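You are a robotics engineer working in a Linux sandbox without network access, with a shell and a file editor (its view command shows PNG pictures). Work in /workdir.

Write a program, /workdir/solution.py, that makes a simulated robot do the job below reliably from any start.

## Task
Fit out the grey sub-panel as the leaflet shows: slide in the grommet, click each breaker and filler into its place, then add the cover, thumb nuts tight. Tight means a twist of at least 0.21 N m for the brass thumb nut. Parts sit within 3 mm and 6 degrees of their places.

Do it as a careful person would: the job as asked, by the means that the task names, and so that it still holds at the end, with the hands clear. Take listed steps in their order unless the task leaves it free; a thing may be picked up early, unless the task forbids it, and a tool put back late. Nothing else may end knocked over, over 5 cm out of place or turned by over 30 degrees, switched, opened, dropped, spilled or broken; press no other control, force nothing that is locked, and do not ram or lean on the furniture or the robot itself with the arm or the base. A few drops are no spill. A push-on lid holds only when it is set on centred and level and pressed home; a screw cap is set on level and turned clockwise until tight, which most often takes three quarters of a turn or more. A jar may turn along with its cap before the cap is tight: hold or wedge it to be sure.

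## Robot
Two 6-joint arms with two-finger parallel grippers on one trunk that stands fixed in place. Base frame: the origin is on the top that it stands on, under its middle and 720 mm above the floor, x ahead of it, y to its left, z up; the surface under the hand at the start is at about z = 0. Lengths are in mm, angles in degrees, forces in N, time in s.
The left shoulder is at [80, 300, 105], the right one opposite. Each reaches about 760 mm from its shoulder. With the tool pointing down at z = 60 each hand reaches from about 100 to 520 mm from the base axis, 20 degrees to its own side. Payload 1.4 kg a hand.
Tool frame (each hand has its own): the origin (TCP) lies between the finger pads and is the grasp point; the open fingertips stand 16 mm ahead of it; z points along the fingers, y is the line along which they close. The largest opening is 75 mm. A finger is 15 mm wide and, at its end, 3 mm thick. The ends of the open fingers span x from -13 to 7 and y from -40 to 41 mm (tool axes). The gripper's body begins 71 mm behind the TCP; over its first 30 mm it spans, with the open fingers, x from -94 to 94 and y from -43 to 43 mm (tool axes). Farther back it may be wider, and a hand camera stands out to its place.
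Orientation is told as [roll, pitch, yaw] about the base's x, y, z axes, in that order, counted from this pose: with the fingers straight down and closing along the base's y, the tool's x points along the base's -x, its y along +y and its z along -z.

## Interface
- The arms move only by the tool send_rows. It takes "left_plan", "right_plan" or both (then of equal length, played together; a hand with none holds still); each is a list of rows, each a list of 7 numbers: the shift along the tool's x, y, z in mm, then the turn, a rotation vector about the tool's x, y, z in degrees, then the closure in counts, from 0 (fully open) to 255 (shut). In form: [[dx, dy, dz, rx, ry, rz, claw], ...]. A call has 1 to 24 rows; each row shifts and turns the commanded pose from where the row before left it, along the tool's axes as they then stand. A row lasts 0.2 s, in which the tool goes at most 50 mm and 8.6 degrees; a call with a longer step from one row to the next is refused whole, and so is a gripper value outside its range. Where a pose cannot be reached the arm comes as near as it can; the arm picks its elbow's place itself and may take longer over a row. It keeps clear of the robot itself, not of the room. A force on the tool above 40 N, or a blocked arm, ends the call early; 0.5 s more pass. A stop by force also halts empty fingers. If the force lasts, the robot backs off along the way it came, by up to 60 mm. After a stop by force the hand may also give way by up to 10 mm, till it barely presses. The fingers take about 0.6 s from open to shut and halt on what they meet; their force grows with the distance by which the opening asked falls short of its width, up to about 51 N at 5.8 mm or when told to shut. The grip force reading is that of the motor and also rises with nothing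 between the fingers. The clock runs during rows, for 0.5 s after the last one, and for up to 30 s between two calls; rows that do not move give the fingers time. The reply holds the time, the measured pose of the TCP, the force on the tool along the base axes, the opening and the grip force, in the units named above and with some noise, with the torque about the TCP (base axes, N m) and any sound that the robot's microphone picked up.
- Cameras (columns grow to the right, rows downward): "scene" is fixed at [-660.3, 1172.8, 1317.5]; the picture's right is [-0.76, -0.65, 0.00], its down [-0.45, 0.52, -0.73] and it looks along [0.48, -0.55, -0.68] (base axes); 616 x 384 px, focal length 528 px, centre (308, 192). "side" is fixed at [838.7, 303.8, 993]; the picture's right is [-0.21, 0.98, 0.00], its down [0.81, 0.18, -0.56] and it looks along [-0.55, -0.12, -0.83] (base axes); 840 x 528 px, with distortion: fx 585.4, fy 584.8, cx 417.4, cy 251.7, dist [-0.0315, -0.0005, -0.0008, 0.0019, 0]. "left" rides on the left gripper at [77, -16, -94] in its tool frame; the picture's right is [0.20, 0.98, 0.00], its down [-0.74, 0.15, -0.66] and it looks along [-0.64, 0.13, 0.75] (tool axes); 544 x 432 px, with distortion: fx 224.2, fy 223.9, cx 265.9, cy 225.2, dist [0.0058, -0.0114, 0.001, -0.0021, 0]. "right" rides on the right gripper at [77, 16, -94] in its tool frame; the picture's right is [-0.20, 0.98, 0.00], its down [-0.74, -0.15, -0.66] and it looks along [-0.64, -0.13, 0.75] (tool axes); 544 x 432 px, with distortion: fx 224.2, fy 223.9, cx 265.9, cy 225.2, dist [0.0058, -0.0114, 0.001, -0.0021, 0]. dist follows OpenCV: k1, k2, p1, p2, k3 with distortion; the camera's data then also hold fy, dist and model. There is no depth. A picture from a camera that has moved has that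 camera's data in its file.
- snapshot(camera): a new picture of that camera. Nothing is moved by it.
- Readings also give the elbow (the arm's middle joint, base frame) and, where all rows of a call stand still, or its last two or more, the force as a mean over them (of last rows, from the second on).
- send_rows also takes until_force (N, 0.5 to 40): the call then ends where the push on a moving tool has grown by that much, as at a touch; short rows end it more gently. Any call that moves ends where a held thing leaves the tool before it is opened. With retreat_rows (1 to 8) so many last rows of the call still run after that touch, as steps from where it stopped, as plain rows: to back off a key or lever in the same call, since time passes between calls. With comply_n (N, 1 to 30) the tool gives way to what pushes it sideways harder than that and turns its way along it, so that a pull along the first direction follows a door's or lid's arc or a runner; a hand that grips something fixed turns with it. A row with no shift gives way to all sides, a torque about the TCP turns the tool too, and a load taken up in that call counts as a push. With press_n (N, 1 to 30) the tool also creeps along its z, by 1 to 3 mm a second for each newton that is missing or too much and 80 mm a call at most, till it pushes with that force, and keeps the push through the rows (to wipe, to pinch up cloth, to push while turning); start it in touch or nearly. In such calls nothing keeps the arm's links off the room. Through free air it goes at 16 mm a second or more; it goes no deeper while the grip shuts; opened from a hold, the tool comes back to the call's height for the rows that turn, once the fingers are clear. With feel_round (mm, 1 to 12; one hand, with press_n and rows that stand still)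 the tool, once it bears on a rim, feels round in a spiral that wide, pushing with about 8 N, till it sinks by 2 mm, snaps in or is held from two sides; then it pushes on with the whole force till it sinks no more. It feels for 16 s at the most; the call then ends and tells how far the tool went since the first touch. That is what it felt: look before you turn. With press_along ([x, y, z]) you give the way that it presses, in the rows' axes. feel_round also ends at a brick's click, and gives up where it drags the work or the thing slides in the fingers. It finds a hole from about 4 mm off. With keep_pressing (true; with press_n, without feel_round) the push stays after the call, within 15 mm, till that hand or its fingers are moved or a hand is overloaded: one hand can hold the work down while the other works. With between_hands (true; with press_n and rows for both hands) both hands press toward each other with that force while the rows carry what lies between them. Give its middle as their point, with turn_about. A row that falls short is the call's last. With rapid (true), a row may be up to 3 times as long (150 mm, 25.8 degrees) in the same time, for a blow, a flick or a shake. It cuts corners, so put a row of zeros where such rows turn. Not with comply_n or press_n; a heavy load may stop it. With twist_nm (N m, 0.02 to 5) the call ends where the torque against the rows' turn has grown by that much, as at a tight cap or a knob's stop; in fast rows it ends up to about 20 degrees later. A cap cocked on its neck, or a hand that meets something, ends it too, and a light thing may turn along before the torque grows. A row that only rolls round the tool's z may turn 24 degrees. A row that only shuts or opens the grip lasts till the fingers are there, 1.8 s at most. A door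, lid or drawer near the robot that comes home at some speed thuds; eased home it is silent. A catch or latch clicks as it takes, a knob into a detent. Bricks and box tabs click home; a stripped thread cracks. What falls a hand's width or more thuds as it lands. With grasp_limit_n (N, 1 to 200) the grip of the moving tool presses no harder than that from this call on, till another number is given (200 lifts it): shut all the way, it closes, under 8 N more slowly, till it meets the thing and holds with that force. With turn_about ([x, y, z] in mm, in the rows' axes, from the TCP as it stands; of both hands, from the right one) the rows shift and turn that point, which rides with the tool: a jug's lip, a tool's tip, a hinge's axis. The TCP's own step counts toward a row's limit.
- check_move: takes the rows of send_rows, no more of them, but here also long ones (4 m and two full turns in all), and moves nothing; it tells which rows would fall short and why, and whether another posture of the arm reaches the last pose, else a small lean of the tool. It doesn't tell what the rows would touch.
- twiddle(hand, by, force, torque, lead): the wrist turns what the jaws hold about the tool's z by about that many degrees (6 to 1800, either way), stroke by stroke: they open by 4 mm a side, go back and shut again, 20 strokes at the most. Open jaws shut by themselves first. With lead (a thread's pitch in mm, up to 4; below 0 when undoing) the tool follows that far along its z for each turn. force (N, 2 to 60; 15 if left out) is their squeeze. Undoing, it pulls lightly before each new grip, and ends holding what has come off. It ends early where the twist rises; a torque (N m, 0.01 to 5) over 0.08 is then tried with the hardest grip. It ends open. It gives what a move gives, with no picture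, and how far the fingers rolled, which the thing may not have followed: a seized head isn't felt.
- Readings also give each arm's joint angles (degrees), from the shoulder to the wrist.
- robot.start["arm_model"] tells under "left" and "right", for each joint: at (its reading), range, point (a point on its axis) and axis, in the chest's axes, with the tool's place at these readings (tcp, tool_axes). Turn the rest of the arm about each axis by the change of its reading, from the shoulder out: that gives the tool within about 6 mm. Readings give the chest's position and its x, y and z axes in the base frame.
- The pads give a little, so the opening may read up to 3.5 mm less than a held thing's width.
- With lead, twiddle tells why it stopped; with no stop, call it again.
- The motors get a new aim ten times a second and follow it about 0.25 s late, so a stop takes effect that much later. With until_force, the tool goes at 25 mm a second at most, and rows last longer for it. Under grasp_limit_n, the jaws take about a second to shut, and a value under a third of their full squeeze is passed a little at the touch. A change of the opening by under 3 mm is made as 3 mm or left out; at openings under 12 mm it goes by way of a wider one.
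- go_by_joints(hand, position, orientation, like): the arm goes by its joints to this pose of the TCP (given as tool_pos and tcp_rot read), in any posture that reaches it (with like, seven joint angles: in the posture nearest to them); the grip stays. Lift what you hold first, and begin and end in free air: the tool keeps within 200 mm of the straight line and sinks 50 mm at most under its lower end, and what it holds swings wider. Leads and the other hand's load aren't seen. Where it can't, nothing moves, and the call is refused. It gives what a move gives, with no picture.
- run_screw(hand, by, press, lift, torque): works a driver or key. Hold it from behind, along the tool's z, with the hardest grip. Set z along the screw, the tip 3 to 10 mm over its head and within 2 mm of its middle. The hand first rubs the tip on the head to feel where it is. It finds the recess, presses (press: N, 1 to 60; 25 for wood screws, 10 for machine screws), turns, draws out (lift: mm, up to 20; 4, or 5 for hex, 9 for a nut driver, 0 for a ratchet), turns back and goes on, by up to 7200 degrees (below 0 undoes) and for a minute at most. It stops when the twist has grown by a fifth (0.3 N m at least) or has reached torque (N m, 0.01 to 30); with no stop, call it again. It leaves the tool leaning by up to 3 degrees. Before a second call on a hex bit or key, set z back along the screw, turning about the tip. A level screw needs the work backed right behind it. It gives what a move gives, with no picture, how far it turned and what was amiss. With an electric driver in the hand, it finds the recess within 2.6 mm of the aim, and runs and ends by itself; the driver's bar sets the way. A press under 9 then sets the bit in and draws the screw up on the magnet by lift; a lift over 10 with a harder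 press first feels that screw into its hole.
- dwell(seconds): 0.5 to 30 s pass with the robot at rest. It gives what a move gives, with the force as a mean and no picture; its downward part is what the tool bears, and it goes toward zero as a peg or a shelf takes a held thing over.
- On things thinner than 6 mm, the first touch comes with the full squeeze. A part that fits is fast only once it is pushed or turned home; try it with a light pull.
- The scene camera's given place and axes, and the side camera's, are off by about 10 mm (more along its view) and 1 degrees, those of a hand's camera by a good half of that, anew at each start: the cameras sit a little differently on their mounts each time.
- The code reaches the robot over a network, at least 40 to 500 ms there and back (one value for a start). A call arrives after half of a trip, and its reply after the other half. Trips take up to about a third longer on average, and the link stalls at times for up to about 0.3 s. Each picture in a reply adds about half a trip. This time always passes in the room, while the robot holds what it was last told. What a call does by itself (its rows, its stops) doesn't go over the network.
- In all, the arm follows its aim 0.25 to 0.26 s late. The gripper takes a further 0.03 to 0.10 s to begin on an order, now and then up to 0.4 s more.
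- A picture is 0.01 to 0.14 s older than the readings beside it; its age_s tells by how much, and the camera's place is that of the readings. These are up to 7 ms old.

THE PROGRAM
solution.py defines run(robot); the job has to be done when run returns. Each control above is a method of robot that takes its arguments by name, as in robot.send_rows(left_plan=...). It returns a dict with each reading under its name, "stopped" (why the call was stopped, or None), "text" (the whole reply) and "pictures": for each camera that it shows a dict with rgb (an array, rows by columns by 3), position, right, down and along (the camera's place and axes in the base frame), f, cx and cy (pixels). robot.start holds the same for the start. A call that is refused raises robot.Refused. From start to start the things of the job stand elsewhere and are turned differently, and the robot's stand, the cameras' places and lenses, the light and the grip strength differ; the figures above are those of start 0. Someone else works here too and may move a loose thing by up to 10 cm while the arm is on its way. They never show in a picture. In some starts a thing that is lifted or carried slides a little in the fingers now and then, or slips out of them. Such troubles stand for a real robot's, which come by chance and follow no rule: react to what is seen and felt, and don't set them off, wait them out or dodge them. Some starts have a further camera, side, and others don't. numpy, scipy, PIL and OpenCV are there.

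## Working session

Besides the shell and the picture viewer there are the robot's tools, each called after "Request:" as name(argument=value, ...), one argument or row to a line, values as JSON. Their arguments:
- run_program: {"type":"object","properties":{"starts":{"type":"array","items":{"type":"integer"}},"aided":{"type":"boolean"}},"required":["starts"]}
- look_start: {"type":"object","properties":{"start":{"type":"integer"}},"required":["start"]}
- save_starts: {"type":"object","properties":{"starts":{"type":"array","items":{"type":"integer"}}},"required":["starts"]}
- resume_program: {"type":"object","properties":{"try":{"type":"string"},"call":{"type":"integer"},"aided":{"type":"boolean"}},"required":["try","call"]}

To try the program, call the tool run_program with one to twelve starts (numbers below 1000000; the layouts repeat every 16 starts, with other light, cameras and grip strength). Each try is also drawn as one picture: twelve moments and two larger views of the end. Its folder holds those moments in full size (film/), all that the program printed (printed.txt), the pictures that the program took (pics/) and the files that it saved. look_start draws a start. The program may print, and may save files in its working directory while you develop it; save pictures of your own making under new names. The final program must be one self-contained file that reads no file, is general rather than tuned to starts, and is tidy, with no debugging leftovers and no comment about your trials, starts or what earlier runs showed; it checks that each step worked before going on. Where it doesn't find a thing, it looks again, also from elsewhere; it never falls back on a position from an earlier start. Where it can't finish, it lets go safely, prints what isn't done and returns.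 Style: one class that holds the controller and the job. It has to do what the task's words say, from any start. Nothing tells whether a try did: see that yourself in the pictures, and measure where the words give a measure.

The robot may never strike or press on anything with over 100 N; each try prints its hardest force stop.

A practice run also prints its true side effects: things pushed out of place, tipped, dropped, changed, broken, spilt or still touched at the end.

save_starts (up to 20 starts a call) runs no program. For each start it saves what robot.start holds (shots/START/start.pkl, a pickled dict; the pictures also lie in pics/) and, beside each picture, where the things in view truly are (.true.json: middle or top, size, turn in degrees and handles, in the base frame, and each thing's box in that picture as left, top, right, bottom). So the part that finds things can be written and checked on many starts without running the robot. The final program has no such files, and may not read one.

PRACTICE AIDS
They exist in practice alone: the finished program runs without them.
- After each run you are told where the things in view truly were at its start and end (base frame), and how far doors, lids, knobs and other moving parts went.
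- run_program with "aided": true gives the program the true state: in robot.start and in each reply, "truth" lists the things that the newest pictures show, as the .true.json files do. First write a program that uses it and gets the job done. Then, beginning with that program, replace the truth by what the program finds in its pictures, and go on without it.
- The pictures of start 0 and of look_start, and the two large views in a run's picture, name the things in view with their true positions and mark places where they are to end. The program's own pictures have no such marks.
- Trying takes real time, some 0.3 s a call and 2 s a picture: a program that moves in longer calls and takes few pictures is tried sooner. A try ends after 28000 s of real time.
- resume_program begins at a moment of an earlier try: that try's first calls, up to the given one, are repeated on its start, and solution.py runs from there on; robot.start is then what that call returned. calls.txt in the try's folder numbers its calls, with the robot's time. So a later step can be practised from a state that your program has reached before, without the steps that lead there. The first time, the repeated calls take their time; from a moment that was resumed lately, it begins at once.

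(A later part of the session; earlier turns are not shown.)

```bash
cd /workdir && cat src/f_move.py src/g_plan.py
```

```text
    # Moving.

    def obstacles(self, arm, skip=None):
        """All that the arm has to avoid. The leaflet is taken to be everywhere until it is found."""
        others = [thing for thing in self.things if thing is not skip] + self.surroundings()[:3]
        if not any(thing.kind == "leaflet" and thing.sightings > 1 for thing in self.things):
            others.append(Record(shape=shape([("other", (0, 90), about(2000), (0, 320))]), pose=shift(500) @ turn(Y, 29)))
        return others + [self.body(other, 15) for other in self.arms if arm and other is not arm]

    def clutter(self):
        """Where something unknown may lie: low on the table and, while a thing is lost, on the panel."""
        boxes = [("other", about(2000), about(2000), (-100, 55))]
        if self.losses:
            boxes.append(("other", about(108), about(125), (0, 110), self.panel.pose))
        return [Record(shape=shape([box]), pose=np.eye(4)) for box in boxes]

    def clearance(self, arm, joints, width, obstacles, load=None, floor=0):
        """How far the arm keeps from everything, itself and its own axis too, at each of these readings.

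        The load is points in the tool's frame."""
        links, spheres = self.links(arm, joints), arm.spheres
        points = np.concatenate([carry(links[:, link], spheres[spheres[:, 0] == link, 1:4]) for link in (1, 2, 3, 6)], 1)
        points += (spheres[:, 5] * np.reshape(width, (-1, 1)) / 2)[..., None] * links[:, 6, None, :3, Y]
        beside_upper_arm = carry(inverse(links[:, 1]), points[:, spheres[:, 0] == 6])
        beside_upper_arm[..., Z] -= np.clip(beside_upper_arm[..., Z], 0, 264)
        own = (norm(beside_upper_arm) - 42 - spheres[spheres[:, 0] == 6, 4]).min(1)
        own = np.minimum(own, (inverse(links[:, 0]) @ links[:, 4])[:, X, 3] - 30)
        radii = spheres[:, 4]
        if load is not None:
            points = np.concatenate([points, carry(links[:, 6], load)], 1)
            radii = np.pad(radii, (0, load.shape[-2]))
        return np.minimum(own, np.minimum(points[..., Z] - radii - floor, room_around(points, radii, obstacles)).min(1))

    def slack(self, arm, joints):
        """How many degrees the nearest joint is from its limit, as read or truly; -1 out of reach."""
        margins = np.minimum(joints - JOINT_LOW + np.minimum(arm.errors[:6], 0), JOINT_HIGH - joints - np.maximum(arm.errors[:6], 0))
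        return np.nan_to_num(margins.min(-1), nan=-1)

    def allowed(self, arm, tools, opening):
        """Whether the robot lets the tool go through these poses. It keeps a margin between its body and the fingers as they stand."""
        stations = self.eased(arm, np.array(tools))[0]
        if self.clearance(arm, stations, opening, [FIXTURES], floor=-np.inf).min() > 38:
            return True
        if not arm.load and abs(arm.width - opening) > 6:
            self.withdraw(arm)
            self.set_fingers(arm, opening)
        above = self.eased(arm, shift(50, 0, 80) @ tools[0])[0]
        above = np.where(np.isnan(above), stations[0], above)
        tools = chain(arm.side, np.r_[np.linspace(arm.joints, above, 14), stations])[:, 6]
        rows = twist_between(np.eye(4), inverse(tools[:-1]) @ tools[1:])
        text = self.robot.check_move(**{arm.name + "_plan": [[*map(float, row), 0] for row in rows]})["text"]
        short = max(map(int, re.findall(r"\d+", text.split("(")[0])), default=0)
        return "no clear posture" not in text and (short <= len(rows) - len(stations) or "robot's body" not in text)

    def may_handle(self, arm, pose, hold):
        """Whether the robot lets the hand take or leave a thing at this pose."""
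        tool = pose @ hold.tool
        return self.allowed(arm, [tool @ shift(z=-BACK_OFF), tool, shift(z=LIFT) @ tool], hold.opening)

    def eased(self, arm, tools):
        """Readings for these tool poses, leant outward as little as brings them within reach, and that lean."""
        outward = tools[..., :2, 3] - (60, arm.side * SHOULDER_Y)
        bearing = shift(*np.moveaxis(tools[..., :3, 3], -1, 0)) @ turn(Z, np.degrees(np.arctan2(outward[..., Y], outward[..., X])))
        joints, leans = np.full(tools.shape[:-2] + (6,), np.nan), np.zeros(tools.shape[:-2])
        for lean in (24, 16, 10, 6, 3, 0):
            trial = self.joints_for(arm, bearing @ turn(Y, -lean) @ inverse(bearing) @ tools)
            good = self.slack(arm, trial) > 0.5
            joints[good], leans[good] = trial[good], lean
        return joints, leans

    def send(self, arm, rows, **options):
        """Send rows of shift and turn, with the arm's present claw; the last reply."""
        for first in range(0, len(rows), 24):
            plan = [[*map(float, row), arm.claw] for row in rows[first:first + 24]]
            reply = self.robot.send_rows(**{arm.name + "_plan": plan}, **options)
            self.read(reply)
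            self.check_load(arm)
            if reply["stopped"]:
                break
        return reply

    def follow(self, arm, way, pace, **options):
        """Go through these readings, from the present ones, at a share of the top speed."""
        tools = [chain(arm.side, arm.joints)[6:]]
        for start, end in zip([arm.joints] + way, way):
            coarse = chain(arm.side, np.linspace(start, end, 9))[:, 6]
            steps = twist_between(coarse[:-1], coarse[1:])
            count = int(8 * max(norm(steps[:, :3]).max() / 46, norm(steps[:, 3:]).max() / 8) / pace) + 1
            tools.append(chain(arm.side, np.linspace(start, end, count + 1)[1:])[:, 6])
        tools = np.concatenate(tools)
        rows = twist_between(np.eye(4), inverse(tools[:-1]) @ tools[1:])
        return self.send(arm, np.r_[rows, np.zeros((1, 6))], **options)

    def route(self, arm, goal, width, blind):
        """Readings by way of which the arm gets clear to the goal; blind, it keeps above whatever may lie about.

        Random moves, mostly upward, branch out from both ends till two of them can be joined."""
        obstacles, ends = self.obstacles(arm) + self.clutter() * blind, np.array([arm.joints, goal])
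        load = carry(arm.load.grip, arm.load.shape.hull) if arm.load else None
        rooms, tools = self.clearance(arm, ends, width, obstacles, load), chain(arm.side, ends)[:, 6]

        def clear(start, end):
            path = np.linspace(start, end, int(np.abs(end - start).max() / 2.5) + 3)
            away = chain(arm.side, path)[:, 6, None] - tools
            away = norm(away[..., :3, 3]) + 30 * norm(away[..., :3, X])
            wanted = (rooms - 1.5 + 0.15 * away).min(1).clip(None, self.berth(arm))
            return all((self.clearance(arm, path[part], width, obstacles, load) > wanted[part]).all()
                       for part in (slice(2, None, 5), slice(None)))

        if clear(*ends):
            return [goal]
        trees = [[[end]] for end in ends]
        for trial in range(500):
            grown, other = trees[trial % 2], trees[1 - trial % 2]
            branch = grown[self.random.integers(len(grown))]
            detour = self.random.normal(size=6) * (0.4, 0.7, 0.7, 0.6, 0.5, 0.5) - (0, 0.7, 0.4, 0, 0, 0)
            via = branch[-1] + self.random.uniform(0, 0.15) * (other[0][0] - branch[-1])
            via = (via + self.random.uniform(3, min(6 + trial / 2, 35)) * detour).clip(JOINT_LOW + 5, JOINT_HIGH - 5)
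            if clear(branch[-1], via):
                grown.append(branch + [via])
                for rest in (other[0], other[-1])[:len(other)]:
                    if clear(via, rest[-1]):
                        way = (grown[-1] + rest[::-1])[::1 - trial % 2 * 2]
                        for i in range(len(way) - 2, 0, -1):
                            if clear(way[i - 1], way[i + 1]):
                                del way[i]
                        return way[1:]
        raise RuntimeError(f"no clear way for the {arm.name} arm")

    @staticmethod
    def berth(arm):
        """The distance to keep from things on the way."""
        return 16 if arm.panel_looks > 3 else 35

    def withdraw(self, arm, blind=False):
        """Get a hand out of a tight spot, by short steps, till its load is clear or its empty fingers could open and shut."""
        load = carry(arm.load.grip, arm.load.shape.hull) if arm.load else None
        obstacles, widths = self.obstacles(arm), [arm.width] if arm.load else [0, 25, 50, OPEN_WIDTH]
        for step in range(6):
            here, tool = np.tile(arm.joints, (len(widths), 1)), self.tool(arm)
            if self.clearance(arm, here, widths, obstacles + self.clutter() * blind, load).min() > 6:
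                return
            ways = np.array([(0, 0, 1), -tool[:3, Z]])
            ways = np.r_[ways, ways.mean(0) + 0.4 * self.random.normal(size=(30, 3))]
            ends = shift(*25 * ways.T / norm(ways)) @ tool
            joints = self.eased(arm, ends)[0]
            good = np.flatnonzero(np.isfinite(joints).all(1))
            if len(good):
                path = np.linspace(arm.joints, joints[good], 5)[1:].reshape(-1, 6)
                rooms = self.clearance(arm, path, arm.width, obstacles, load).reshape(4, -1).min(0)
                feet = self.clearance(arm, joints[good], OPEN_WIDTH, [FIXTURES], floor=-np.inf)
                merits = rooms.clip(None, 4) + feet.clip(None, 25) / 6 + 2 * ways[good, Z] / norm(ways[good]) + (good < 2)
                self.glide(arm, ends[good[(merits + step / 2 * self.random.random(len(good))).argmax()]], until_force=25)

    def travel(self, arm, goal, width=None, blind=False):
        """Go through free air to these readings, with empty fingers set to a width."""
        self.withdraw(arm)
        if width is not None and width < arm.width - 5:
            self.set_fingers(arm, width)
        arm.claw = arm.claw if width is None else claw_for(width)
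        for pace in (0.9, 0.5, 0.3):
            reply = self.follow(arm, self.route(arm, goal, max(arm.width, width or 0), blind), pace)
            if not reply["stopped"] and np.abs(arm.joints - goal).max() < 8:
                return
        raise RuntimeError(f"the {arm.name} arm is held up")

    def glide(self, arm, tool, pace=0.3, **options):
        """Go straight to a true pose of the tool, leaning only where it is out of reach."""
        start = self.tool(arm)
        twist = twist_between(start, tool)
        shares = np.linspace(0, 1, int(norm(twist[:3]) / 20) + 2)[1:]
        way = self.eased(arm, nudge(start, np.outer(shares, twist)))[0]
        if np.isnan(way).any():
            raise RuntimeError(f"the {arm.name} arm cannot reach")
        return self.follow(arm, list(way), pace, **options)

    def settle(self, arm, tool, tolerance, tries=4):
        """Correct what the soft joints leave of a short move, by less after an overshoot; how far off the tool stays."""
        miss = np.zeros(6)
        for tries_left in range(tries, -1, -1):
            before, miss = miss, twist_between(self.tool(arm), tool)
            if norm(miss[:3]) + 0.5 * norm(miss[3:]) < tolerance or not tries_left:
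                return norm(miss[:3])
            step = miss * (0.6 if miss @ before < 0 else 1)
            if self.glide(arm, nudge(self.tool(arm), step))["stopped"] or norm(arm.force) > 18:
                raise RuntimeError(f"the {arm.name} hand has met something")

    def move_by(self, arm, steps, **options):
        """Send rows that shift and turn the tool along the base's axes."""
        return self.send(arm, steps @ np.kron(np.eye(2), self.tool(arm)[:3, :3]), **options)

    def relax(self, arm):
        """Give way to what pushes and turns the tool, till it barely presses."""
        for _ in range(4):
            if norm(arm.force) > 3.5 or norm(arm.moment) > 0.2:
                self.move_by(arm, np.array([[*np.clip(1.5 * arm.force, -15, 15), *np.clip(4 * arm.moment, -2, 2)], np.zeros(6)]))

    def set_fingers(self, arm, width):
        arm.claw = claw_for(width)
        self.send(arm, np.zeros((3, 6)))

    def park(self, arm):
        """Fold the arm away to its own side."""
        postures = np.array([(arm.side * swing, -20, 18, -12, 0, 0) for swing in (95, 75, 55, 35, 15, 0, -20)], float)
        room = self.clearance(arm, postures, OPEN_WIDTH, self.obstacles(arm))
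        posture = postures[room.clip(None, 24).round().argmax()]
        if np.abs(posture - arm.joints).max() > 4:
            self.travel(arm, posture, OPEN_WIDTH, blind=True)

    def engage(self, arm):
        """Make room for the arm that is to work."""
        for other in self.arms:
            if other is not arm and self.working is not arm:
                self.park(other)
        self.working = arm

    # Planning which hand takes a thing how, and where it is set down on the way.

    def station_costs(self, arm, thing, pose, holds, lift, level):
        """The cost of taking or leaving the thing at a pose by each of the grasps; inf where that can't be done.

        The thing comes or goes by a lift, of which the first part is level."""
        grips = np.array([hold.tool for hold in holds])
        tools, openings = pose @ grips, np.array([hold.opening for hold in holds])
        obstacles = self.obstacles(None, thing)
        exact = self.joints_for(arm, np.stack([tools, shift(z=level) @ tools]))
        eased, leans = self.eased(arm, np.stack([tools @ shift(z=-BACK_OFF), shift(z=lift) @ tools]))
        slack = self.slack(arm, exact).min(0)
        good = (slack > 1) & np.isfinite(eased).all((0, 2)) & (leans[0] <= 16)
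        costs = np.full(len(holds), np.inf)
        if good.any():
            touch, backed, lifted, openings = exact[0, good], eased[0, good], eased[1, good], openings[good]
            widths = np.array([hold.width for hold in holds])[good]
            empty = self.clearance(arm, np.r_[touch, (touch + backed) / 2, backed], np.tile(openings, 3), obstacles)
            shut = self.clearance(arm, np.r_[touch, lifted], np.tile(widths, 2), obstacles)
            room = np.r_[empty, shut].reshape(5, -1).min(0)
            tips = carry(tools[good], np.array([(-7, 0, 16), (6, 0, 16)]))[..., Z].min(1)
            crowding = np.where(room > tips - 1.5, 0.3, 1) * 8 / room.clip(0.1)
            load = carry(self.links(arm, lifted)[:, 6] @ inverse(grips[good]), thing.shape.hull)
            before = room_around(carry(pose, thing.shape.hull), 0, obstacles).min()
            free = room_around(load, 0, obstacles).min(1) > (2 if level else min(2, before - 2))
            costs[good] = np.where((room > 1.5) & free, crowding + 3 / slack[good] + leans[:, good].sum(0) / 15, np.inf)
        return costs

    def spots(self, thing, count, spare):
        """Random poses in which the thing could be left on the open table; if need be, also in unusual ways or as it is."""
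        tumbles = [tumble for tumble, usual in TUMBLES[thing.kind] if usual or spare]
        tumbles += [flattened(thing.pose), *LEANS.get(thing.kind, [])] * spare
        rests = self.random.choice([resting(thing.kind, tumble) for tumble in tumbles], 4 * count)
        x, y, yaw = self.random.uniform((110, -450, 0), (480, 500, 360), (4 * count, 3)).T
        poses = shift(x, y + self.panel.pose[Y, 3]) @ turn(Z, yaw) @ rests
        obstacles, clear = self.obstacles(None, thing), []
        for part in np.array_split(poses, count // 50):
            outline = carry(part, thing.shape.footprint)
            outline[..., Z] = 2
            clear.append((room_around(outline, 0, obstacles).min(1) > 24) & (room_around(outline, 15, [self.panel]).min(1) > 30))
        return poses[np.concatenate(clear)][:count]

    def plan(self, thing, place, spare=False):
        """The first move of the cheapest chain that brings the thing to its place, or with none out of the way."""
        holds = GRASPS[thing.kind] + (spare_grasps(thing, self.random) if spare else [])
        poses = np.concatenate([[thing.pose, *self.goals(place)] if place else [thing.pose], self.spots(thing, 700, spare)])
        middles, numbers = carry(poses, thing.shape.middle[None])[:, 0], np.arange(len(poses))
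        is_goal = np.isin(numbers, (1, 2)) if place else norm(middles - middles[0]) > 150
        is_place = is_goal & bool(place)
        grips = np.array([hold.tool for hold in holds])
        costs = np.full((len(poses), len(self.arms), len(holds)), np.inf)
        possible = (poses[:, None, Z, :3] * grips[:, :3, Z]).sum(-1) < -0.65
        possible[is_place] &= [hold.fits for hold in holds]
        reach = np.where(is_place & (thing.kind == "nut"), 450, 670)
        ups, tumbles = np.unique(poses[:, Z].round(2), axis=0, return_inverse=True)
        for a, arm in enumerate(self.arms):
            hand = arm.spheres[arm.spheres[:, 0] == 6]
            lowest = (carry(grips, hand[:, 1:4]) @ ups[:, :3].T + ups[:, 3] - hand[:, 4:5]).min(1).T[tumbles.ravel()]
            p, h = np.nonzero(possible & (lowest > 1.5) & (norm(middles[:, :2] - (60, arm.side * SHOULDER_Y)) < reach)[:, None])
            slack = self.slack(arm, self.joints_for(arm, poses[p] @ grips[h]))
            costs[p, a, h] = np.where(slack > 1, 1 + 3 / slack.clip(1), np.inf)
        extra = np.zeros_like(costs) + [hold.cost for hold in holds]
        extra[is_place] += [hold.tilt / 5 for hold in holds]
        extra[1:] += (norm(middles[1:] - middles[0]) + norm(middles[1:] - middles[1]) * bool(place))[:, None, None] / 400
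        extra[1:] += 8 * askew(thing.kind, poses[1:])[:, None, None]
        for a, h in thing.failures:
            extra[0, a, h:h + 1] += 4 if thing.failures.count((a, h)) < 2 else np.inf
        checked = np.zeros(len(poses), bool)
        for trial in range(130):
            if trial == 110:
                costs[~checked] = np.inf
            total, steps = cheapest_chain((costs + extra).reshape(len(poses), -1), is_goal)
            if not np.isfinite(total):
                break
            unchecked = [p for p in [0] + [p for _, p in steps[::-1]] if not checked[p]]
            if not unchecked:
                (a, h), p = divmod(steps[0][0], len(holds)), steps[0][1]
                barred = [end for end in (0, p) if not self.may_handle(self.arms[a], poses[end], holds[h])]
                if not barred:
                    return Record(thing=thing, arm=self.arms[a], hold=holds[h], choice=(a, h), pose=poses[p], last=is_place[p], cost=total)
                costs[barred, a, h] = np.inf
                continue
            p = unchecked[0]
            checked[p] = True
            for a, arm in enumerate(self.arms):
                left = np.flatnonzero(np.isfinite(costs[p, a]))
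                if len(left):
                    heights = (place.lift, place.level) if is_place[p] else (LIFT, 0)
                    costs[p, a, left] = self.station_costs(arm, thing, poses[p], [holds[h] for h in left], *heights)
        return None

    def plan_set_down(self, arm):
        """A spot, a little away from here, at which the load can be left as it lies in the fingers."""
        thing = arm.load
        hold = Record(tool=inverse(thing.grip), width=thing.width, opening=min(thing.width + 16, OPEN_WIDTH))
        poses = self.spots(thing, 2000, True)
        tools = poses @ hold.tool
        good = (tools[:, Z, Z] < -0.5) & (self.slack(arm, self.joints_for(arm, tools)) > 4)
        ways = np.abs(norm(tools[:, :3, 3] - self.tool(arm)[:3, 3]) - 160) + 300 * (1 - poses[:, Z, Z]) + 600 * askew(thing.kind, poses)
        for pose in poses[good][ways[good].argsort()[:80]]:
            cost = self.station_costs(arm, thing, shift(z=3) @ pose, [hold], LIFT, 0)[0]
            if np.isfinite(cost) and self.may_handle(arm, pose, hold):
                return Record(arm=arm, hold=hold, pose=pose)
        raise RuntimeError(f"there is no spot to leave the {thing.kind}")

    def pushing_hand(self, arm, thing, way, length):
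        """The clearest poses of the shut hand for pushing a thing along a level way, and how clear they are."""
        obstacles, middle = self.obstacles(None, thing), carry(thing.pose, thing.shape.middle[None])[0]
        back = middle - way * (200 - cast(middle - 200 * way, way[None], gather([thing]))[0][0])
        low, high = np.array([(-45, -45, -180, 7, 7), (45, 45, 180, 22, max(middle[Z], 10))])
        trials, best = self.random.uniform(low, high, (900, 5)), Record(room=-np.inf)
        for shrink in (0.08, 0.04, 0.02):
            roll, pitch, yaw, gap, height = trials.T
            starts = (shift(*(back[:2] - np.outer(gap, way[:2])).T, height) @ turn(X, roll) @ turn(Y, pitch) @ turn(Z, yaw)
                      @ DOWN @ shift(z=-16))
            ends = shift(*np.outer(way, length + gap - 5)) @ starts
            stations = [starts @ shift(z=-BACK_OFF), starts, (starts + ends) / 2, ends, ends @ shift(z=-BACK_OFF)]
            joints = self.joints_for(arm, np.stack(stations))
            good = np.flatnonzero(self.slack(arm, joints).min(0) > 2)[:100]
            if not len(good):
                break
            rooms = np.r_[self.clearance(arm, joints[:, good].reshape(-1, 6), 0, obstacles),
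                          self.clearance(arm, joints[:2, good].reshape(-1, 6), 0, [thing])].reshape(7, -1).min(0)
            order = good[np.argsort(gap[good] / 10 + height[good] / 20 - rooms.clip(None, 6))[:6]]
            best = Record(room=rooms[good == order[0]][0], arm=arm, stations=[station[order[0]] for station in stations])
            nearby = self.random.choice(trials[order], 50) + self.random.normal(size=(50, 5)) * shrink * (high - low)
            trials = np.r_[trials[order], nearby.clip(low, high)]
        return best

    def plan_shove(self, thing):
        """A push with the shut fingertips that brings a thing to where it is easier to take."""
        obstacles, pushes, shoves = self.obstacles(None, thing), [], []
        holds = [hold for hold in GRASPS[thing.kind] if (thing.pose @ hold.tool)[Z, Z] < -0.65]
        before = room_around(carry(thing.pose, thing.shape.hull), 0, obstacles).min()
        for heading, length in zip(*grid(np.arange(0, 360, 15), (45, 75, 110))):
            way = (self.panel.pose @ turn(Z, heading))[:3, X]
            poses = shift(*np.outer(way, np.linspace(10, length, 6))) @ thing.pose
            room = room_around(carry(poses, thing.shape.hull), 0, obstacles).min()
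            if room > min(2, before - 2) and poses[-1, X, 3] > 50:
                chances = sum(np.isfinite(self.station_costs(arm, thing, poses[-1], holds, LIFT, 0)).sum() for arm in self.arms)
                merit = np.log(chances + 0.1) + min(room, 10) / 5 - length / 60 + self.random.random()
                pushes += [(merit, way, length, poses[-1])] * int(chances > 0)
        for merit, way, length, pose in sorted(pushes, key=lambda push: -push[0])[:24]:
            for shove in (self.pushing_hand(arm, thing, way, length) for arm in self.arms):
                shove.thing, shove.pose = thing, pose
                shoves += [shove] * int(shove.room > 0 and self.allowed(shove.arm, shove.stations, 0))
            if any(shove.room > 4 for shove in shoves):
                break
        return max(shoves, key=lambda shove: shove.room, default=None)
```

```bash
cd /workdir && cat src/h_survey.py src/i_handle.py
```

```text
    # Finding the things.

    def glance(self, arm):
        return self.view_of(arm, self.robot.snapshot(camera=arm.name)["pictures"][arm.name])

    def look(self, arm):
        """Take a picture and bring all that shows in it up to date."""
        view = self.glance(arm)
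        view.panel_found = arm.panel_looks >= 2 and self.track(view, self.panel)
        if not view.panel_found and view.panel_found is not None and not arm.load:
            view.panel_found = self.seek_panel(view)
        arm.panel_looks += bool(view.panel_found)
        if arm.panel_looks >= 3:
            self.review(view)
        return view

    def review(self, view):
        """Measure the known things, drop those that are gone, and enter new ones."""
        for thing in sorted(self.things, key=lambda thing: norm(thing.pose[:3, 3] - view.camera[:3, 3])):
            if thing is not self.panel and self.track(view, thing) is False:
                if thing.sightings > 1:
                    self.doubt(thing)
                else:
                    thing.misses += 1
                if thing.misses > min(thing.sightings, 3) or self.colours_of(view, thing, thing.pose)[0] < 0.4:
                    self.forget(thing)
        if self.missing():
            self.discover(view)

    def lookouts(self, arm):
        """Clear postures from which the camera looks at the table."""
        postures = self.random.uniform((-120, -25, -62, -32, -40, -104), (120, 60, 40, -11, 40, 104), (9000, 6))
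        height = self.links(arm, postures)[:, 6, Z, 3]
        postures = postures[(height > 125) & (height < 230)]
        return postures[self.clearance(arm, postures, OPEN_WIDTH, self.obstacles(arm) + self.clutter()) > self.berth(arm) + 3]

    def in_sight(self, arm, joints, points, farthest, steepest):
        """Which of the points the camera has in view at each of the readings, near enough and from high enough."""
        cameras = self.links(arm, joints)[:, 6] @ self.mount(arm)
        local = carry(inverse(cameras), points)
        clear = cv2.erode(hand_mask(arm.lens, arm.side, OPEN_WIDTH, self.mount(arm)), np.ones((25, 25)))
        shows = (sample(clear, project(arm.lens, local)) > 0.5) & (local[..., Z] > 50)
        return shows & (norm(local) < farthest) & (cameras[:, None, Z, 3] - points[:, Z] > steepest * norm(local))

    def visit(self, arm, posture):
        """Look from a posture, if there is a way to it."""
        try:
            self.travel(arm, posture, OPEN_WIDTH, blind=True)
        except RuntimeError:
            return None
        return self.look(arm)

    def find_panel(self):
        """Search the strip ahead of the robot with both cameras."""
        for arm in self.arms:
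            self.look(arm)
        x, y = grid(np.arange(200, 401, 50.0), np.arange(-500, 501, 50.0))
        cells, wanted = np.c_[x, y, 0 * x + 15], np.ones(len(x))
        for arm in [arm for arm in self.arms for _ in range(3)] * 4:
            if self.panel:
                return
            postures = self.lookouts(arm)
            postures = postures[np.abs(postures[:, 0] + 25 * arm.side) < 45]
            seen = self.in_sight(arm, postures, cells, 430, 0.55)
            best = (seen @ wanted / (1 + np.abs(postures - arm.joints).max(1) / 100)).argmax()
            wanted[seen[best]] *= 0.3
            self.visit(arm, postures[best])
        if not self.panel:
            raise RuntimeError("the panel is not found")

    def calibrate(self, arm):
        """Learn an arm's errors by looking at the panel from very different postures."""
        self.engage(arm)
        x, y = grid(np.linspace(-100, 100, 5), np.linspace(-120, 120, 5))
        visited = [arm.joints]
        while arm.panel_looks < 7 and len(visited) < 16:
            postures = self.lookouts(arm)
            share = self.in_sight(arm, postures, carry(self.panel.pose, np.c_[x, y, 0 * x + 20]), 470, 0.5).mean(1)
            postures = postures[share >= (0.7 if arm.panel_looks > 2 else 0.85) * share.max()]
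            visited.append(postures[norm((postures[:, None] - visited) * (2, 2, 2, 3, 2, 0.7)).min(1).argmax()])
            self.visit(arm, visited[-1])
        if arm.panel_looks < 3:
            raise RuntimeError(f"the {arm.name} camera does not find the panel")

    def look_from_best(self, worth):
        """Look from the posture, of either arm, that is worth the most for the way to it; the arm, that posture and the view."""
        choices = []
        for arm in self.arms:
            postures = self.lookouts(arm)
            moves = np.abs(postures - arm.joints).max(1)
            merits = worth(arm, postures) * (moves > 15) / (200 + moves + 100 * (arm is not self.working))
            choices += [(merits.max(), arm, postures[merits.argmax()])] if len(postures) else []
        _, arm, posture = max(choices, key=lambda choice: choice[0])
        self.engage(arm)
        return arm, posture, self.visit(arm, posture)

    def seek(self, kinds, near, looks):
        """Look round, first near a point, until none of these kinds is missing; the views taken."""
        x, y = grid(np.arange(-20, 601, 40.0), np.arange(-600, 661, 40.0) + self.panel.pose[Y, 3])
        cells = np.c_[x, y, 0 * x + 15]
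        wanted = np.ones(len(cells)) if near is None else 0.01 + np.exp(-(norm(cells[:, :2] - near[:2]) / 130) ** 2)
        views = []
        for _ in range(looks):
            missing = set(kinds) & set(self.missing())
            if not missing:
                break
            unsure = [thing for thing in self.things if thing.kind in missing and (thing.misses or thing.sightings < 2)]
            spots = np.concatenate([cells] + [carry(thing.pose, thing.shape.landmarks) for thing in unsure])
            weights = np.r_[wanted, np.full(len(spots) - len(cells), wanted.sum() / 100)]
            arm, posture, view = self.look_from_best(lambda arm, postures: self.in_sight(arm, postures, spots, SIGHT, 0.55) @ weights)
            seen = self.in_sight(arm, posture[None], cells, SIGHT, 0.55)[0]
            wanted[seen] *= 0.7
            if view:
                eye = view.camera[:3, 3]
                wanted[seen] *= np.where(cast(eye, cells[seen] - eye, gather(self.scenery(view)))[0] > 1, 0.3, 1)
                views.append(view)
        return views

    def inspect(self, point):
        """Views of what is at a point, from near by and from different sides."""
        views, eyes, around = [], [point], point + np.transpose(grid(*[(-25, 25)] * 3))

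        def worth(arm, postures):
            cameras = (self.links(arm, postures)[:, 6] @ self.mount(arm))[:, :3, 3]
            apart = norm(cameras[:, None] - eyes).min(1).clip(None, 130)
            return self.in_sight(arm, postures, around, SIGHT, 0.7).mean(1) ** 4 * apart / norm(cameras - point) ** 2

        for _ in range(5):
            arm, posture, view = self.look_from_best(worth)
            eyes.append((self.links(arm, posture)[6] @ self.mount(arm))[:3, 3])
            views += [view] * bool(view)
        return views

    def seek_stray(self, kind, last, views):
        """Enter a lost thing that lies askew, or on another, if the views and some closer ones show it."""
        form, sure = SHAPES[kind], [thing for thing in self.things if thing.sightings > 1 and not thing.misses]
        clues = list(find_clues(views, sure, self.surroundings()))
        found = stray_pose(clues, kind, last, 300, sure, self.random)
        views = self.inspect(carry(found.pose, form.middle[None])[0]) if found.showing > 1 else []
        if kind not in self.missing() or not views:
            return
        clues += find_clues(views, sure, self.surroundings())
        found = stray_pose(clues, kind, found.pose, form.radius + 30, sure, self.random)
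        if found.edges > max(1.5, 0.28 * found.showing) and abs(found.gap) < 6:
            outline = carry(found.pose, form.footprint)
            self.things = [thing for thing in self.things if thing.sightings > 1 and not thing.misses
                           or thing.kind != kind and room_around(outline, 0, [thing]).min() > 0]
            pose = found.pose @ turn(Z, np.degrees(np.arctan2(-found.pose[Z, X], found.pose[Z, Y])) * (kind == "nut"))
            flat = settled(form, pose)
            on_table = is_flat(flat) and (pose - flat)[Z] @ (*form.middle, 1) < 2.5
            thing = self.add(self.working, kind, flat if on_table else pose, (1, 1, 2))
            thing.sightings, thing.stray = 2, not on_table

    def search(self, needed):
        """Find what has got lost, near where it was; the kind that is needed now, anywhere."""
        for kind, last in self.losses[::-1]:
            views = self.seek([kind], last[:3, 3], 8)
            if views and kind in self.missing():
                self.seek_stray(kind, last, views)
        self.seek([needed], None, 25)
        self.losses = [(kind, last) for kind, last in self.losses if kind in self.missing()]

    # Taking and leaving things.

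    def check_load(self, arm):
        """Raise if what the hand held is gone."""
        if arm.load and arm.width < arm.load.width - 7:
            thing, arm.load = arm.load, None
            self.doubt(thing)
            raise RuntimeError(f"the {thing.kind} has slipped out of the fingers")

    def measure_load(self, view):
        """Measure how the held thing lies in the fingers. It is trusted to lie as it did unless it has clearly slid."""
        arm, thing = view.arm, view.arm.load
        tool = self.tool(arm)
        lever = np.eye(6)
        lever[:3, 3:] = np.radians(np.cross(np.eye(3), thing.grip[:3, 3])).T
        lever = np.kron(np.eye(2), tool[:3, :3]) @ lever
        firm, loose = (lever @ np.diag(np.square((slide, 0.4, slide, 0.4, swing, 0.4))) @ lever.T
                       for slide, swing in ((0.15, 0.1), (5, 8)))
        fit, edges = self.fit(view, thing, thing.pose, thing.pose, firm, 3), seen_edges(view, thing, thing.pose, [])
        if not fit:
            return False
        for start in (thing.pose, rough_align(view, edges, thing.pose, loose, (5, 3.5, 2.5, 2), self.random)):
            slid = self.fit(view, thing, start, thing.pose, loose)
            if slid and slid.share > fit.share + 0.12:
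                fit = slid
        if fit.share > 0.45:
            thing.pose, thing.grip = fit.pose, inverse(tool) @ fit.pose
        return fit.share > 0.45

    def take(self, move):
        """Grip a thing, after a last look at it, and lift it."""
        arm, thing, hold = move.arm, move.thing, move.hold
        thing.failures.append(move.choice)
        self.engage(arm)
        self.travel(arm, self.eased(arm, thing.pose @ hold.tool @ shift(z=-BACK_OFF))[0], hold.opening)
        self.look(arm)
        if thing.misses or not any(other is thing for other in self.things):
            raise RuntimeError(f"the {thing.kind} is not where it was")
        self.glide(arm, thing.pose @ hold.tool @ shift(z=-BACK_OFF + 8))
        if self.glide(arm, thing.pose @ hold.tool @ shift(z=-3), until_force=20)["stopped"]:
            self.doubt(thing)
            raise RuntimeError(f"the fingers have met something at the {thing.kind}")
        self.track(self.glance(arm), thing)
        if self.settle(arm, thing.pose @ hold.tool, 1.2, 4) > 5:
            raise RuntimeError(f"the fingers do not get to the {thing.kind}")
        self.set_fingers(arm, 0)
        if not -5 < arm.width - hold.width < 2.5:
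            self.doubt(thing)
            self.set_fingers(arm, hold.opening)
            raise RuntimeError(f"the fingers do not hold the {thing.kind} as they should")
        thing.width, thing.grip = arm.width, centred(inverse(self.tool(arm)) @ thing.pose, inverse(hold.tool))
        self.forget(thing)
        arm.load = thing
        self.glide(arm, shift(z=LIFT) @ self.tool(arm))

    def tool_for(self, arm, pose):
        """The tool's pose that brings its load to this one."""
        return pose @ inverse(arm.load.grip)

    def bring(self, arm, pose, lift):
        """Carry the load to a place above a pose, and look how it lies in the fingers there."""
        above = self.eased(arm, shift(z=lift) @ self.tool_for(arm, pose))[0]
        if np.isnan(above).any():
            raise RuntimeError(f"the {arm.name} arm cannot reach")
        self.travel(arm, above)
        self.measure_load(self.look(arm))

    def check_room(self, arm, pose):
        """Raise if the load has slid so that the hand can't leave it at this pose."""
        joints = self.joints_for(arm, self.tool_for(arm, pose)[None])
        if self.slack(arm, joints)[0] < -1 or self.clearance(arm, joints, arm.width + 6, self.obstacles(None))[0] < -2:
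            raise RuntimeError(f"the {arm.load.kind} lies badly in the fingers")

    def press(self, arm, force, count, steps=0):
        """Push straight down for some rows, which shift and turn by the steps along the base's axes."""
        self.move_by(arm, np.zeros((count, 6)) + steps, press_n=force, press_along=[*map(float, -self.tool(arm)[Z, :3])])

    def let_go(self, arm, opening):
        """Open the fingers and draw them back."""
        self.relax(arm)
        arm.load = None
        self.set_fingers(arm, opening)
        self.glide(arm, self.tool(arm) @ shift(z=-BACK_OFF))

    def set_down(self, move):
        """Leave the load on the table, and find it there again."""
        arm, kind = move.arm, move.arm.load.kind
        self.bring(arm, move.pose, LIFT)
        self.check_room(arm, shift(z=3) @ move.pose)
        if self.glide(arm, shift(z=8) @ self.tool_for(arm, move.pose), until_force=15)["stopped"]:
            self.look(arm)
            raise RuntimeError(f"the {kind} has met something on its way down")
        self.settle(arm, shift(z=4) @ self.tool_for(arm, move.pose), 2, 2)
        self.press(arm, 3, 4)
        x, y, _, _, _, yaw = twist_between(move.pose, arm.load.pose)
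        thing = self.add(arm, kind, settled(arm.load.shape, nudge(move.pose, (x, y, 0, 0, 0, yaw))), (3, 3, 3))
        thing.sightings, thing.votes = 2, arm.load.votes
        self.let_go(arm, move.hold.opening)
        if not is_flat(thing.pose):
            self.doubt(thing)
        self.look(arm)

    def shove(self, move):
        """Push a thing along the table with the shut fingertips."""
        arm, thing, before = move.arm, move.thing, move.thing.pose[:3, 3]
        backed, start, _, end, _ = move.stations
        thing.failures = []
        self.engage(arm)
        self.travel(arm, self.joints_for(arm, backed), 0)
        self.look(arm)
        if thing.misses:
            raise RuntimeError(f"the {thing.kind} is not where it was")
        correction = shift(*thing.pose[:3, 3] - before)
        self.glide(arm, correction @ backed @ shift(z=8))
        if not self.glide(arm, correction @ start @ shift(z=-3), until_force=15)["stopped"]:
            self.settle(arm, correction @ start, 2, 2)
            self.glide(arm, correction @ end, until_force=15)
            thing.pose = shift(*(self.tool(arm) - end)[:2, 3]) @ move.pose
        self.covariance[thing.states, thing.states] += np.square((10, 10, 15))
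        self.doubt(thing)
        self.glide(arm, self.tool(arm) @ shift(z=-BACK_OFF))
```

```bash
cd /workdir && cat src/j_job.py src/z_run.py; cat x4.py devbase.py
```

```text
    # The job.

    def goals(self, place):
        """The two poses in which a part fits its place."""
        return self.panel.pose @ place.pose @ turn(Z, np.array([0, 180]))

    def goal(self, place, thing):
        """The pose in its place that is nearest to the thing's."""
        poses = self.goals(place)
        if thing.kind == "nut":
            return nudge(poses[0], (0, 0, 0, 0, 0, twist_between(poses[0], thing.pose)[5]))
        return max(poses, key=lambda pose: pose[:3, X] @ thing.pose[:3, X])

    def height(self, arm, place):
        """How far the load is above its place."""
        return (arm.load.pose - self.goal(place, arm.load))[Z, 3]

    def rub(self, arm):
        """Rub the load round on its place, lightly; the soft arm makes little of the circle that it is sent."""
        circle = 6 * turn(Z, np.arange(0, 361, 30))[:, :3, X]
        steps = np.diff(circle, axis=0, prepend=0, append=0)
        self.press(arm, 3, len(steps), np.pad(steps, ((0, 0), (0, 3))))

    def push_home(self, arm, place):
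        """Press the load into its place, and ease off. True if it is home: a breaker by its click, the rest by their height."""
        if place.kind in POLES:
            for force, count in ((12, 5), (30, 8), (30, 14)):
                if not self.clicked:
                    upright = twist_between(arm.load.pose, self.goal(place, arm.load)) * (0, 0, 0, 1, 1, 0)
                    self.press(arm, force, count, upright / count)
            for _ in range(2):
                if not self.clicked and self.height(arm, place) < place.entered:
                    self.glide(arm, shift(z=-8) @ self.tool(arm), 0.1, until_force=8)
        elif place.kind != "nut" and self.height(arm, place) < place.entered:
            self.press(arm, 10, 5)
            for _ in range(3):
                if self.height(arm, place) > 2:
                    self.relax(arm)
                    self.press(arm, 10, 5)
        low = self.height(arm, place) < place.home
        self.press(arm, 2, 5)
        return self.clicked if place.kind in POLES else low

    def enter(self, arm, place, goal):
        """Bring the load over its place and let it down, each time at the likeliest spot not yet tried, till it is home."""
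        aside = shift(*self.panel.pose[:3, Y] * place.aside)
        self.bring(arm, aside @ goal, place.lift)
        self.clicked = False
        spots = np.transpose(grid(np.arange(-4, 4.1, 0.5), np.arange(-4, 4.1, 0.5)))
        odds, drift = np.exp(-norm(spots @ self.tool(arm)[:2, :2] / (2.5, 1.7)) ** 2), np.zeros(2)
        for _ in range(5 if place.kind in POLES else 12):
            self.check_room(arm, self.goal(place, arm.load))
            self.glide(arm, aside @ shift(z=place.level + 4) @ self.tool_for(arm, self.goal(place, arm.load)), until_force=15)
            self.measure_load(self.look(arm))
            aim, goal = spots[odds.argmax()] - drift, self.goal(place, arm.load)
            self.settle(arm, shift(*aim, place.level) @ self.tool_for(arm, goal), 1.0, 6)
            self.press(arm, 4, 3 + int(place.level / 3.5))
            landed = twist_between(goal, arm.load.pose)[:2]
            if self.height(arm, place) > place.entered:
                self.rub(arm)
            if self.push_home(arm, place):
                return
            odds *= 1 - 0.9 * np.exp(-(norm(spots - landed) / (1.3 if place.kind in POLES else 1)) ** 2)
            drift = (drift + np.clip(landed - aim, -1.5, 1.5)) / 2
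            self.glide(arm, shift(z=place.level + 8 - self.height(arm, place)) @ self.tool(arm), until_force=25)
            self.measure_load(self.glance(arm))
        raise RuntimeError(f"the {place.kind} does not go in")

    def stroke(self, arm, place, height):
        """Readings that turn the hand clockwise on a nut at this height, as far as the wrist allows."""
        tools = self.goals(place)[0] @ shift(z=height) @ turn(Z, np.arange(0, 360, 7.5)) @ GRASPS["nut"][0].tool
        joints = self.joints_for(arm, tools)
        joints = joints[self.slack(arm, joints) > 3]
        joints = joints[np.argsort(-joints[:, 5])]
        joints = joints[self.clearance(arm, joints, 42, self.obstacles(arm)) > 1]
        return max(np.split(joints, np.flatnonzero(np.diff(joints[:, 5]) < -12) + 1), key=len)

    def tighten(self, arm, friction):
        """Turn on in small steps for as long as the nut resists. True once it is tight."""
        most = 0
        for step in range(30):
            if self.slack(arm, arm.joints) < 3 or step > 8 and most < 0.1:
                break
            twist = self.send(arm, [(0, 0, 0, 0, 0, 3), np.zeros(6), np.zeros(6)])[arm.name + "_moment"][Z] - friction
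            if min(twist, most + 0.12) > TIGHT:
                return True
            most = max(most, twist)
        return False

    def screw_down(self, arm, place):
        """Run the nut that the hand holds down its stud, stroke by stroke, and tighten it. One that won't run stays in the hand."""
        height, nut, turned, frictions = self.height(arm, place), arm.load, 0, [0.05]
        arm.load = None
        while turned < 2 * THREAD_TURN:
            way = self.stroke(arm, place, max(height - THREAD_PITCH * turned / 360, 0.5))
            if turned:
                self.set_fingers(arm, 42)
                self.follow(arm, list(way[way[:, 5] > arm.joints[5] + 2][::-1]), 1)
                self.settle(arm, self.links(arm, way[0])[6], 1.5, 2)
                self.set_fingers(arm, 0)
            if not 22 < arm.width < 30:
                self.doubt(nut)
                raise RuntimeError("the nut is not on its stud")
            start, options = arm.joints[5], {"press_n": 3} if turned < 360 else {}
            reply = self.follow(arm, list(way[way[:, 5] < start - 2]), 1, twist_nm=0.2, **options)
            turned += max(start - arm.joints[5], 30)
            if not reply["stopped"]:
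                frictions.append(reply[arm.name + "_moment"][Z])
            elif self.tighten(arm, max(np.median(frictions), 0)):
                return turned
        arm.load = nut
        raise RuntimeError("the nut does not get tight")

    def fit_in(self, move, place):
        """Put the load into its place; from then on it is a part of the panel."""
        arm, thing = move.arm, move.arm.load
        self.enter(arm, place, move.pose)
        pose = self.goal(place, thing)
        if place.kind == "nut":
            self.screw_down(arm, place)
        self.let_go(arm, move.hold.width + 10)
        self.check_place(arm, thing, pose)
        self.panel.shape = shape(self.panel.shape.boxes + placed(inverse(self.panel.pose) @ pose, thing.shape.boxes))
        self.done += 1

    def check_place(self, arm, thing, pose):
        """Raise unless a picture, or a second one from higher up, shows the thing in its place."""
        for again in (False, True):
            if again:
                self.glide(arm, shift(z=30) @ self.tool(arm))
            view = self.look(arm) if again else self.glance(arm)
            fit = self.fit(view, thing, pose, pose, np.diag(np.square([3, 3, 4, 3, 3, 3])))
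            if fit and fit.share > 0.42 and self.colours_of(view, thing, pose)[0] > 0.6:
                miss = twist_between(pose, fit.pose)
                if norm(miss[:3]) < 3.5 and norm(miss[3:]) < 6:
                    return
        self.doubt(thing)
        raise RuntimeError(f"the {thing.kind} is not in its place")

    def make_room(self, place, things):
        """No part can be brought to the place as things stand: move one of them, or what crowds it or the place."""
        holds, goals = [hold for hold in GRASPS[place.kind] if hold.fits], self.goals(place)
        costs = [self.station_costs(arm, things[0], goal, holds, place.lift, place.level) for arm in self.arms for goal in goals]
        centres = [thing.pose[:3, 3] for thing in things] if np.isfinite(costs).any() else [goals[0, :3, 3]]
        loose = [(norm(centres - thing.pose[:3, 3]).min() - thing.shape.radius, thing) for thing in self.things if thing.kind in GRASPS]
        for distance, thing in sorted(loose, key=lambda pair: pair[0] * self.random.uniform(0.7, 1.3)):
            if distance < 130:
                move = not any(thing is other for other in things) and self.plan(thing, None, spare=True)
                if move:
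                    self.take(move)
                    return self.set_down(move)
                move = self.plan_shove(thing)
                if move:
                    return self.shove(move)
        raise RuntimeError(f"no way is found to bring a {place.kind} to its place")

    def astray(self):
        """The things that have fallen askew or into the panel."""
        return [thing for thing in self.things if thing.kind in GRASPS and thing.sightings > 1 and not thing.misses and (
            thing.stray or (np.abs(carry(inverse(self.panel.pose) @ thing.pose, thing.shape.middle[None])[0, :2]) < (108, 125)).all())]

    def advance(self, place):
        """One move toward filling a place. What has gone astray is seen to first."""
        self.search(place.kind)
        astray = self.astray()[:1]
        things = astray or [thing for thing in self.things if thing.kind == place.kind and thing.sightings and not thing.misses]
        if not things:
            raise RuntimeError(f"no {place.kind} is found")
        tries = [(place, False), (place, True)] * (things[0].kind == place.kind) + [(None, True)] * len(astray)
        for aim, spare in tries:
            moves = [move for thing in things if len(thing.failures) < 4 and (move := self.plan(thing, aim, spare))]
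            if moves:
                move = min(moves, key=lambda move: move.cost)
                self.take(move)
                return self.fit_in(move, place) if move.last else self.set_down(move)
        return self.make_room(place, things)

    def tidy_hand(self, arm):
        """After a trouble, get a hand into free air and its load onto the table."""
        self.relax(arm)
        self.withdraw(arm, blind=True)
        if arm.load:
            self.measure_load(self.glance(arm))
            self.set_down(self.plan_set_down(arm))

    def fill(self, place):
        """Work on a place till it is filled, getting over the troubles on the way."""
        done, trouble = self.done, None
        for _ in range(24):
            try:
                if trouble:
                    self.tidy_hand(self.working)
                trouble = None
                self.advance(place)
            except self.troubles as error:
                trouble = error
            if self.done > done:
                return
        raise trouble or RuntimeError(f"the {place.kind} does not get to its place")

    def work(self):
        self.find_panel()
        for arm in self.arms:
            self.calibrate(arm)
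        self.seek(INVENTORY, None, 40)
        for place in PLACES:
            self.fill(place)
        for arm in self.arms:
            self.park(arm)

    def give_up(self, trouble):
        """Tell what is left to do, leave what is held on the table and get the hands clear."""
        print(f"Stopped: {trouble}. Not done:", ", ".join([place.kind for place in PLACES[self.done:]] + ["parking the arms"]))
        for arm in sorted(self.arms, key=lambda arm: arm is not self.working):
            for step in (self.tidy_hand, self.tidy_hand, self.park):
                try:
                    step(arm)
                except self.troubles as error:
                    print(f"The {arm.name} hand is not clear: {error}.")


def run(robot):
    fitter = PanelFitter(robot)
    try:
        fitter.work()
    except fitter.troubles as trouble:
        fitter.give_up(trouble)
def run(robot):
    J=begin(robot,STATE,CALL)
    try:
        if not STATE: J.work()
        else:
            if any(a.load for a in J.arms) or TIDY: J.tidy_hand(J.working)
            for place in PLACES[J.done:]: J.fill(place)
            for arm in J.arms: J.park(arm)
    except Exception: J.flush();log(traceback.format_exc());print('FAILED',end=' ')
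    print('done',J.done,'calls',J.robot.n,'cpu %.0f'%time.process_time(),'MB',__import__('resource').getrusage(0).ru_maxrss//1000)
TIDY=False


# ---- development only
import pickle,time,os,base64,zlib,traceback
np.set_printoptions(precision=2,suppress=True,linewidth=200)
LOG=open('log.txt','w')
for d in('ck','lk','ov'): os.makedirs(d,exist_ok=True)
def log(*a): print(*a,file=LOG,flush=True)
class Spy:
    def __init__(s,r,n=0): s.r=r;s.n=n;s.start=r.start;s.last=None;s.truth=None;s.Refused=r.Refused;s.t=0
    def __getattr__(s,name):
        f=getattr(s.r,name)
        def g(**k):
            s.n+=1;rep=f(**k);s.last=rep;s.t=rep.get('time_s',s.t)
            if name=='check_move': log('  #%d check'%s.n,rep['text'][:150])
            elif name!='snapshot':
                h='left' if 'left_plan' in k or k.get('hand')=='left' else 'right';o={a:b for a,b in k.items() if 'plan' not in a and a!='press_along'}
                extra=[l for l in rep['text'].split('\n') if not l.startswith(('left_','right_','time_s','chest','truth','stops so','left joints','right joints'))]
                log('  #%d %s %s %s t%.0f F%s M%s w%.1f'%(s.n,h[0],len(k.get(h+'_plan',[])),o or '',rep['time_s'],rep[h+'_contact_force'],rep[h+'_moment'],rep[h+'_grip_width']),' '.join(extra)[:300])
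            return rep
        return g
import warnings;warnings.filterwarnings('ignore','Gimbal')
def pose6(T): return np.r_[T[:3,3],Rotation.from_matrix(T[:3,:3]).as_euler('xyz',degrees=True)].round()
MAXERR=[12]
SKIP=('robot','view','troubles')
class Dev(PanelFitter):
    view=None
    def blob(s): return pickle.dumps({k:v for k,v in s.__dict__.items() if k not in SKIP})
    def checkpoint(s,name):
        open('ck/%d.pkl'%s.robot.n,'wb').write(s.blob());log('CK',s.robot.n,name,'t%.0f cpu %.0f'%(s.robot.t,time.process_time()))
    def fit(s,view,thing,*a,**k):
        f=super().fit(view,thing,*a,**k)
        if f and hasattr(thing,'number'): view.dots[thing.number]=(edge_pixels(view,f.edges,f.pose)[1],f.agrees)
        view.last=f;return f
    def track(s,view,thing):
        p=thing.pose;view.last=None;r=super().track(view,thing);f=view.last
        if r is not None and f: view.notes.append('%s%d:%.2f/%.1f%s'%(thing.kind[:3],thing.number,f.share,norm((f.pose-p)[:3,3]),'' if r else '!'))
        return r
    def flush(s):
        view,s.view=s.view,None
        if not view: return
        im=cv2.resize((255*np.clip(view.rgb[:340,:,::-1],0,1)**.8).astype(np.uint8),None,fx=1.5,fy=1.5,interpolation=cv2.INTER_CUBIC)
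        for u,ok in view.dots.values():
            for p,w in zip(u,ok): cv2.circle(im,tuple((((p+.5)*1.5-.5)*16).astype(int).tolist()),12,(0,255,0) if w else (0,0,255),-1,cv2.LINE_AA,4)
        cv2.putText(im,str(view.n),(2,im.shape[0]-6),0,.8,(0,255,255),2);cv2.imwrite('ov/%d.jpg'%view.n,im)
        log('  #%d look %s'%(view.n,view.arm.name[0]),' '.join(view.notes))
    def send(s,*a,**k): s.flush();return super().send(*a,**k)
    def glance(s,arm):
        s.flush();pre=s.blob();v=s.view=super().glance(arm);v.n=s.robot.n;v.last=None;v.truth=s.robot.last.get('truth');v.dots={};v.notes=[]
        open('lk/%d.pkl'%v.n,'wb').write(zlib.compress(pickle.dumps((pre,arm.name,v.lens,s.robot.last.get('truth'))),1));return v
    def measure_load(s,view):
        g=view.arm.load.grip;t=view.arm.load;f=PanelFitter.fit(s,view,t,t.pose,t.pose,np.eye(6)*1e-4,3);r=super().measure_load(view);w=twist_between(g,t.grip)
        view.notes.append('LOAD %s %.2f>%.2f %s'%(r,f.share if f else 0,view.last.share if view.last else 0,w[[0,2,4]].round(1)));return r
    def take(s,m):
        s.flush();log('TAKE %s%d %s tilt %d w %d at %s -> %s last %s cost %.0f'%(m.thing.kind,m.thing.number,m.arm.name,m.hold.tilt,m.hold.width,pose6(m.thing.pose),pose6(m.pose),m.last,m.cost));return super().take(m)
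    def shove(s,m):
        s.flush();log('SHOVE %s%d %s at %s -> %s room %.1f'%(m.thing.kind,m.thing.number,m.arm.name,pose6(m.thing.pose),pose6(m.pose),m.room));return super().shove(m)
    def glide(s,arm,tool,*a,**k):
        r=super().glide(arm,tool,*a,**k);log('     miss',twist_between(tool,s.tool(arm)).round(1));return r
    def advance(s,place):
        s.flush();s.checkpoint('advance %d %s missing %s'%(s.done,place.kind,s.missing()))
        try: return super().advance(place)
        except Exception as e:
            s.flush();log('ERR',e,'' if type(e) is RuntimeError else traceback.format_exc());print(s.robot.n,e,end='; ');s.robot.errors=s.robot.__dict__.get('errors',0)+1
            if s.robot.errors>MAXERR[0]: raise KeyError('too many')
            raise
    def tidy_hand(s,arm):
        s.flush();s.checkpoint('tidy')
        try: return super().tidy_hand(arm)
        except Exception as e: s.flush();log('ERR',e,'' if type(e) is RuntimeError else traceback.format_exc());print(s.robot.n,'tidy:',e,end='; ');raise
    def screw_down(s,arm,place):
        r=super().screw_down(arm,place);log('SCREWED',r);return r
    def check_place(s,arm,thing,pose):
        try: return super().check_place(arm,thing,pose)
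        finally:
            f=s.view.last;s.view.notes.append('PLACED %s %s'%(thing.kind,f and ('%.2f'%f.share,twist_between(pose,f.pose).round(1))))
    def seek_stray(s,kind,last,views):
        near=last[:3,3];n0=s.entered;s.flush();tr=[(t['centre'],t['tilt']) for v in views[::-1] for t in (v.truth or []) if kind in t['name'] and norm(np.array(t['centre'][:2])-near[:2])<300]
        log('STRAY?',kind,near.round(),[v.n for v in views],'truth',sorted({(tuple(c),t) for c,t in tr})[:4]);super().seek_stray(kind,last,views);log('  entered',[(t.number,t.stray) for t in s.things if t.kind==kind and t.number>n0])
_stray_pose=stray_pose
def stray_pose(clues,kind,*a):
    r=_stray_pose(clues,kind,*a);log('  STRAY=',carry(r.pose,SHAPES[kind].middle[None])[0].round(),'tilt %.0f'%np.degrees(np.arccos(r.pose[2,2])),'colour %.1f edges %.1f showing %.1f gap %.1f'%(r.colour,r.edges,r.showing,r.gap),pose6(r.pose));return r
def begin(robot,state=None,n=0):
    if state is None: return Dev(Spy(robot))
    J=Dev.__new__(Dev);J.__dict__.update(pickle.loads(zlib.decompress(base64.b64decode(state))));J.robot=Spy(robot,n);J.troubles=(RuntimeError,ValueError,robot.Refused);J.losses=[(k,shift(*p) if p.ndim==1 else p) for k,p in J.losses];J.read(robot.start)
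    for t in J.things+[a.load for a in J.arms if a.load]: t.__dict__.setdefault('stray',False)
    for t in J.things+[a.load for a in J.arms if a.load]:
        if len(t.votes)!=len(CLOUD_ROWS): t.votes=1.*(CLOUD_NAMES==t.kind)+(t.kind=='white')*(CLOUD_NAMES=='light')
    return J
def _wrap(name):
    f=getattr(PanelFitter,name)
    def g(s,arm,*a,**k):
        r=f(s,arm,*a,**k)
        if arm.load and arm.load.kind==PLACES[s.done].kind:
            w=twist_between(s.goal(PLACES[s.done],arm.load),arm.load.pose)
            if abs(w[:2]).max()<20: log('     == '+name,w.round(1))
        return r
    setattr(Dev,name,g)
for _n in('settle','press'): _wrap(_n)
```

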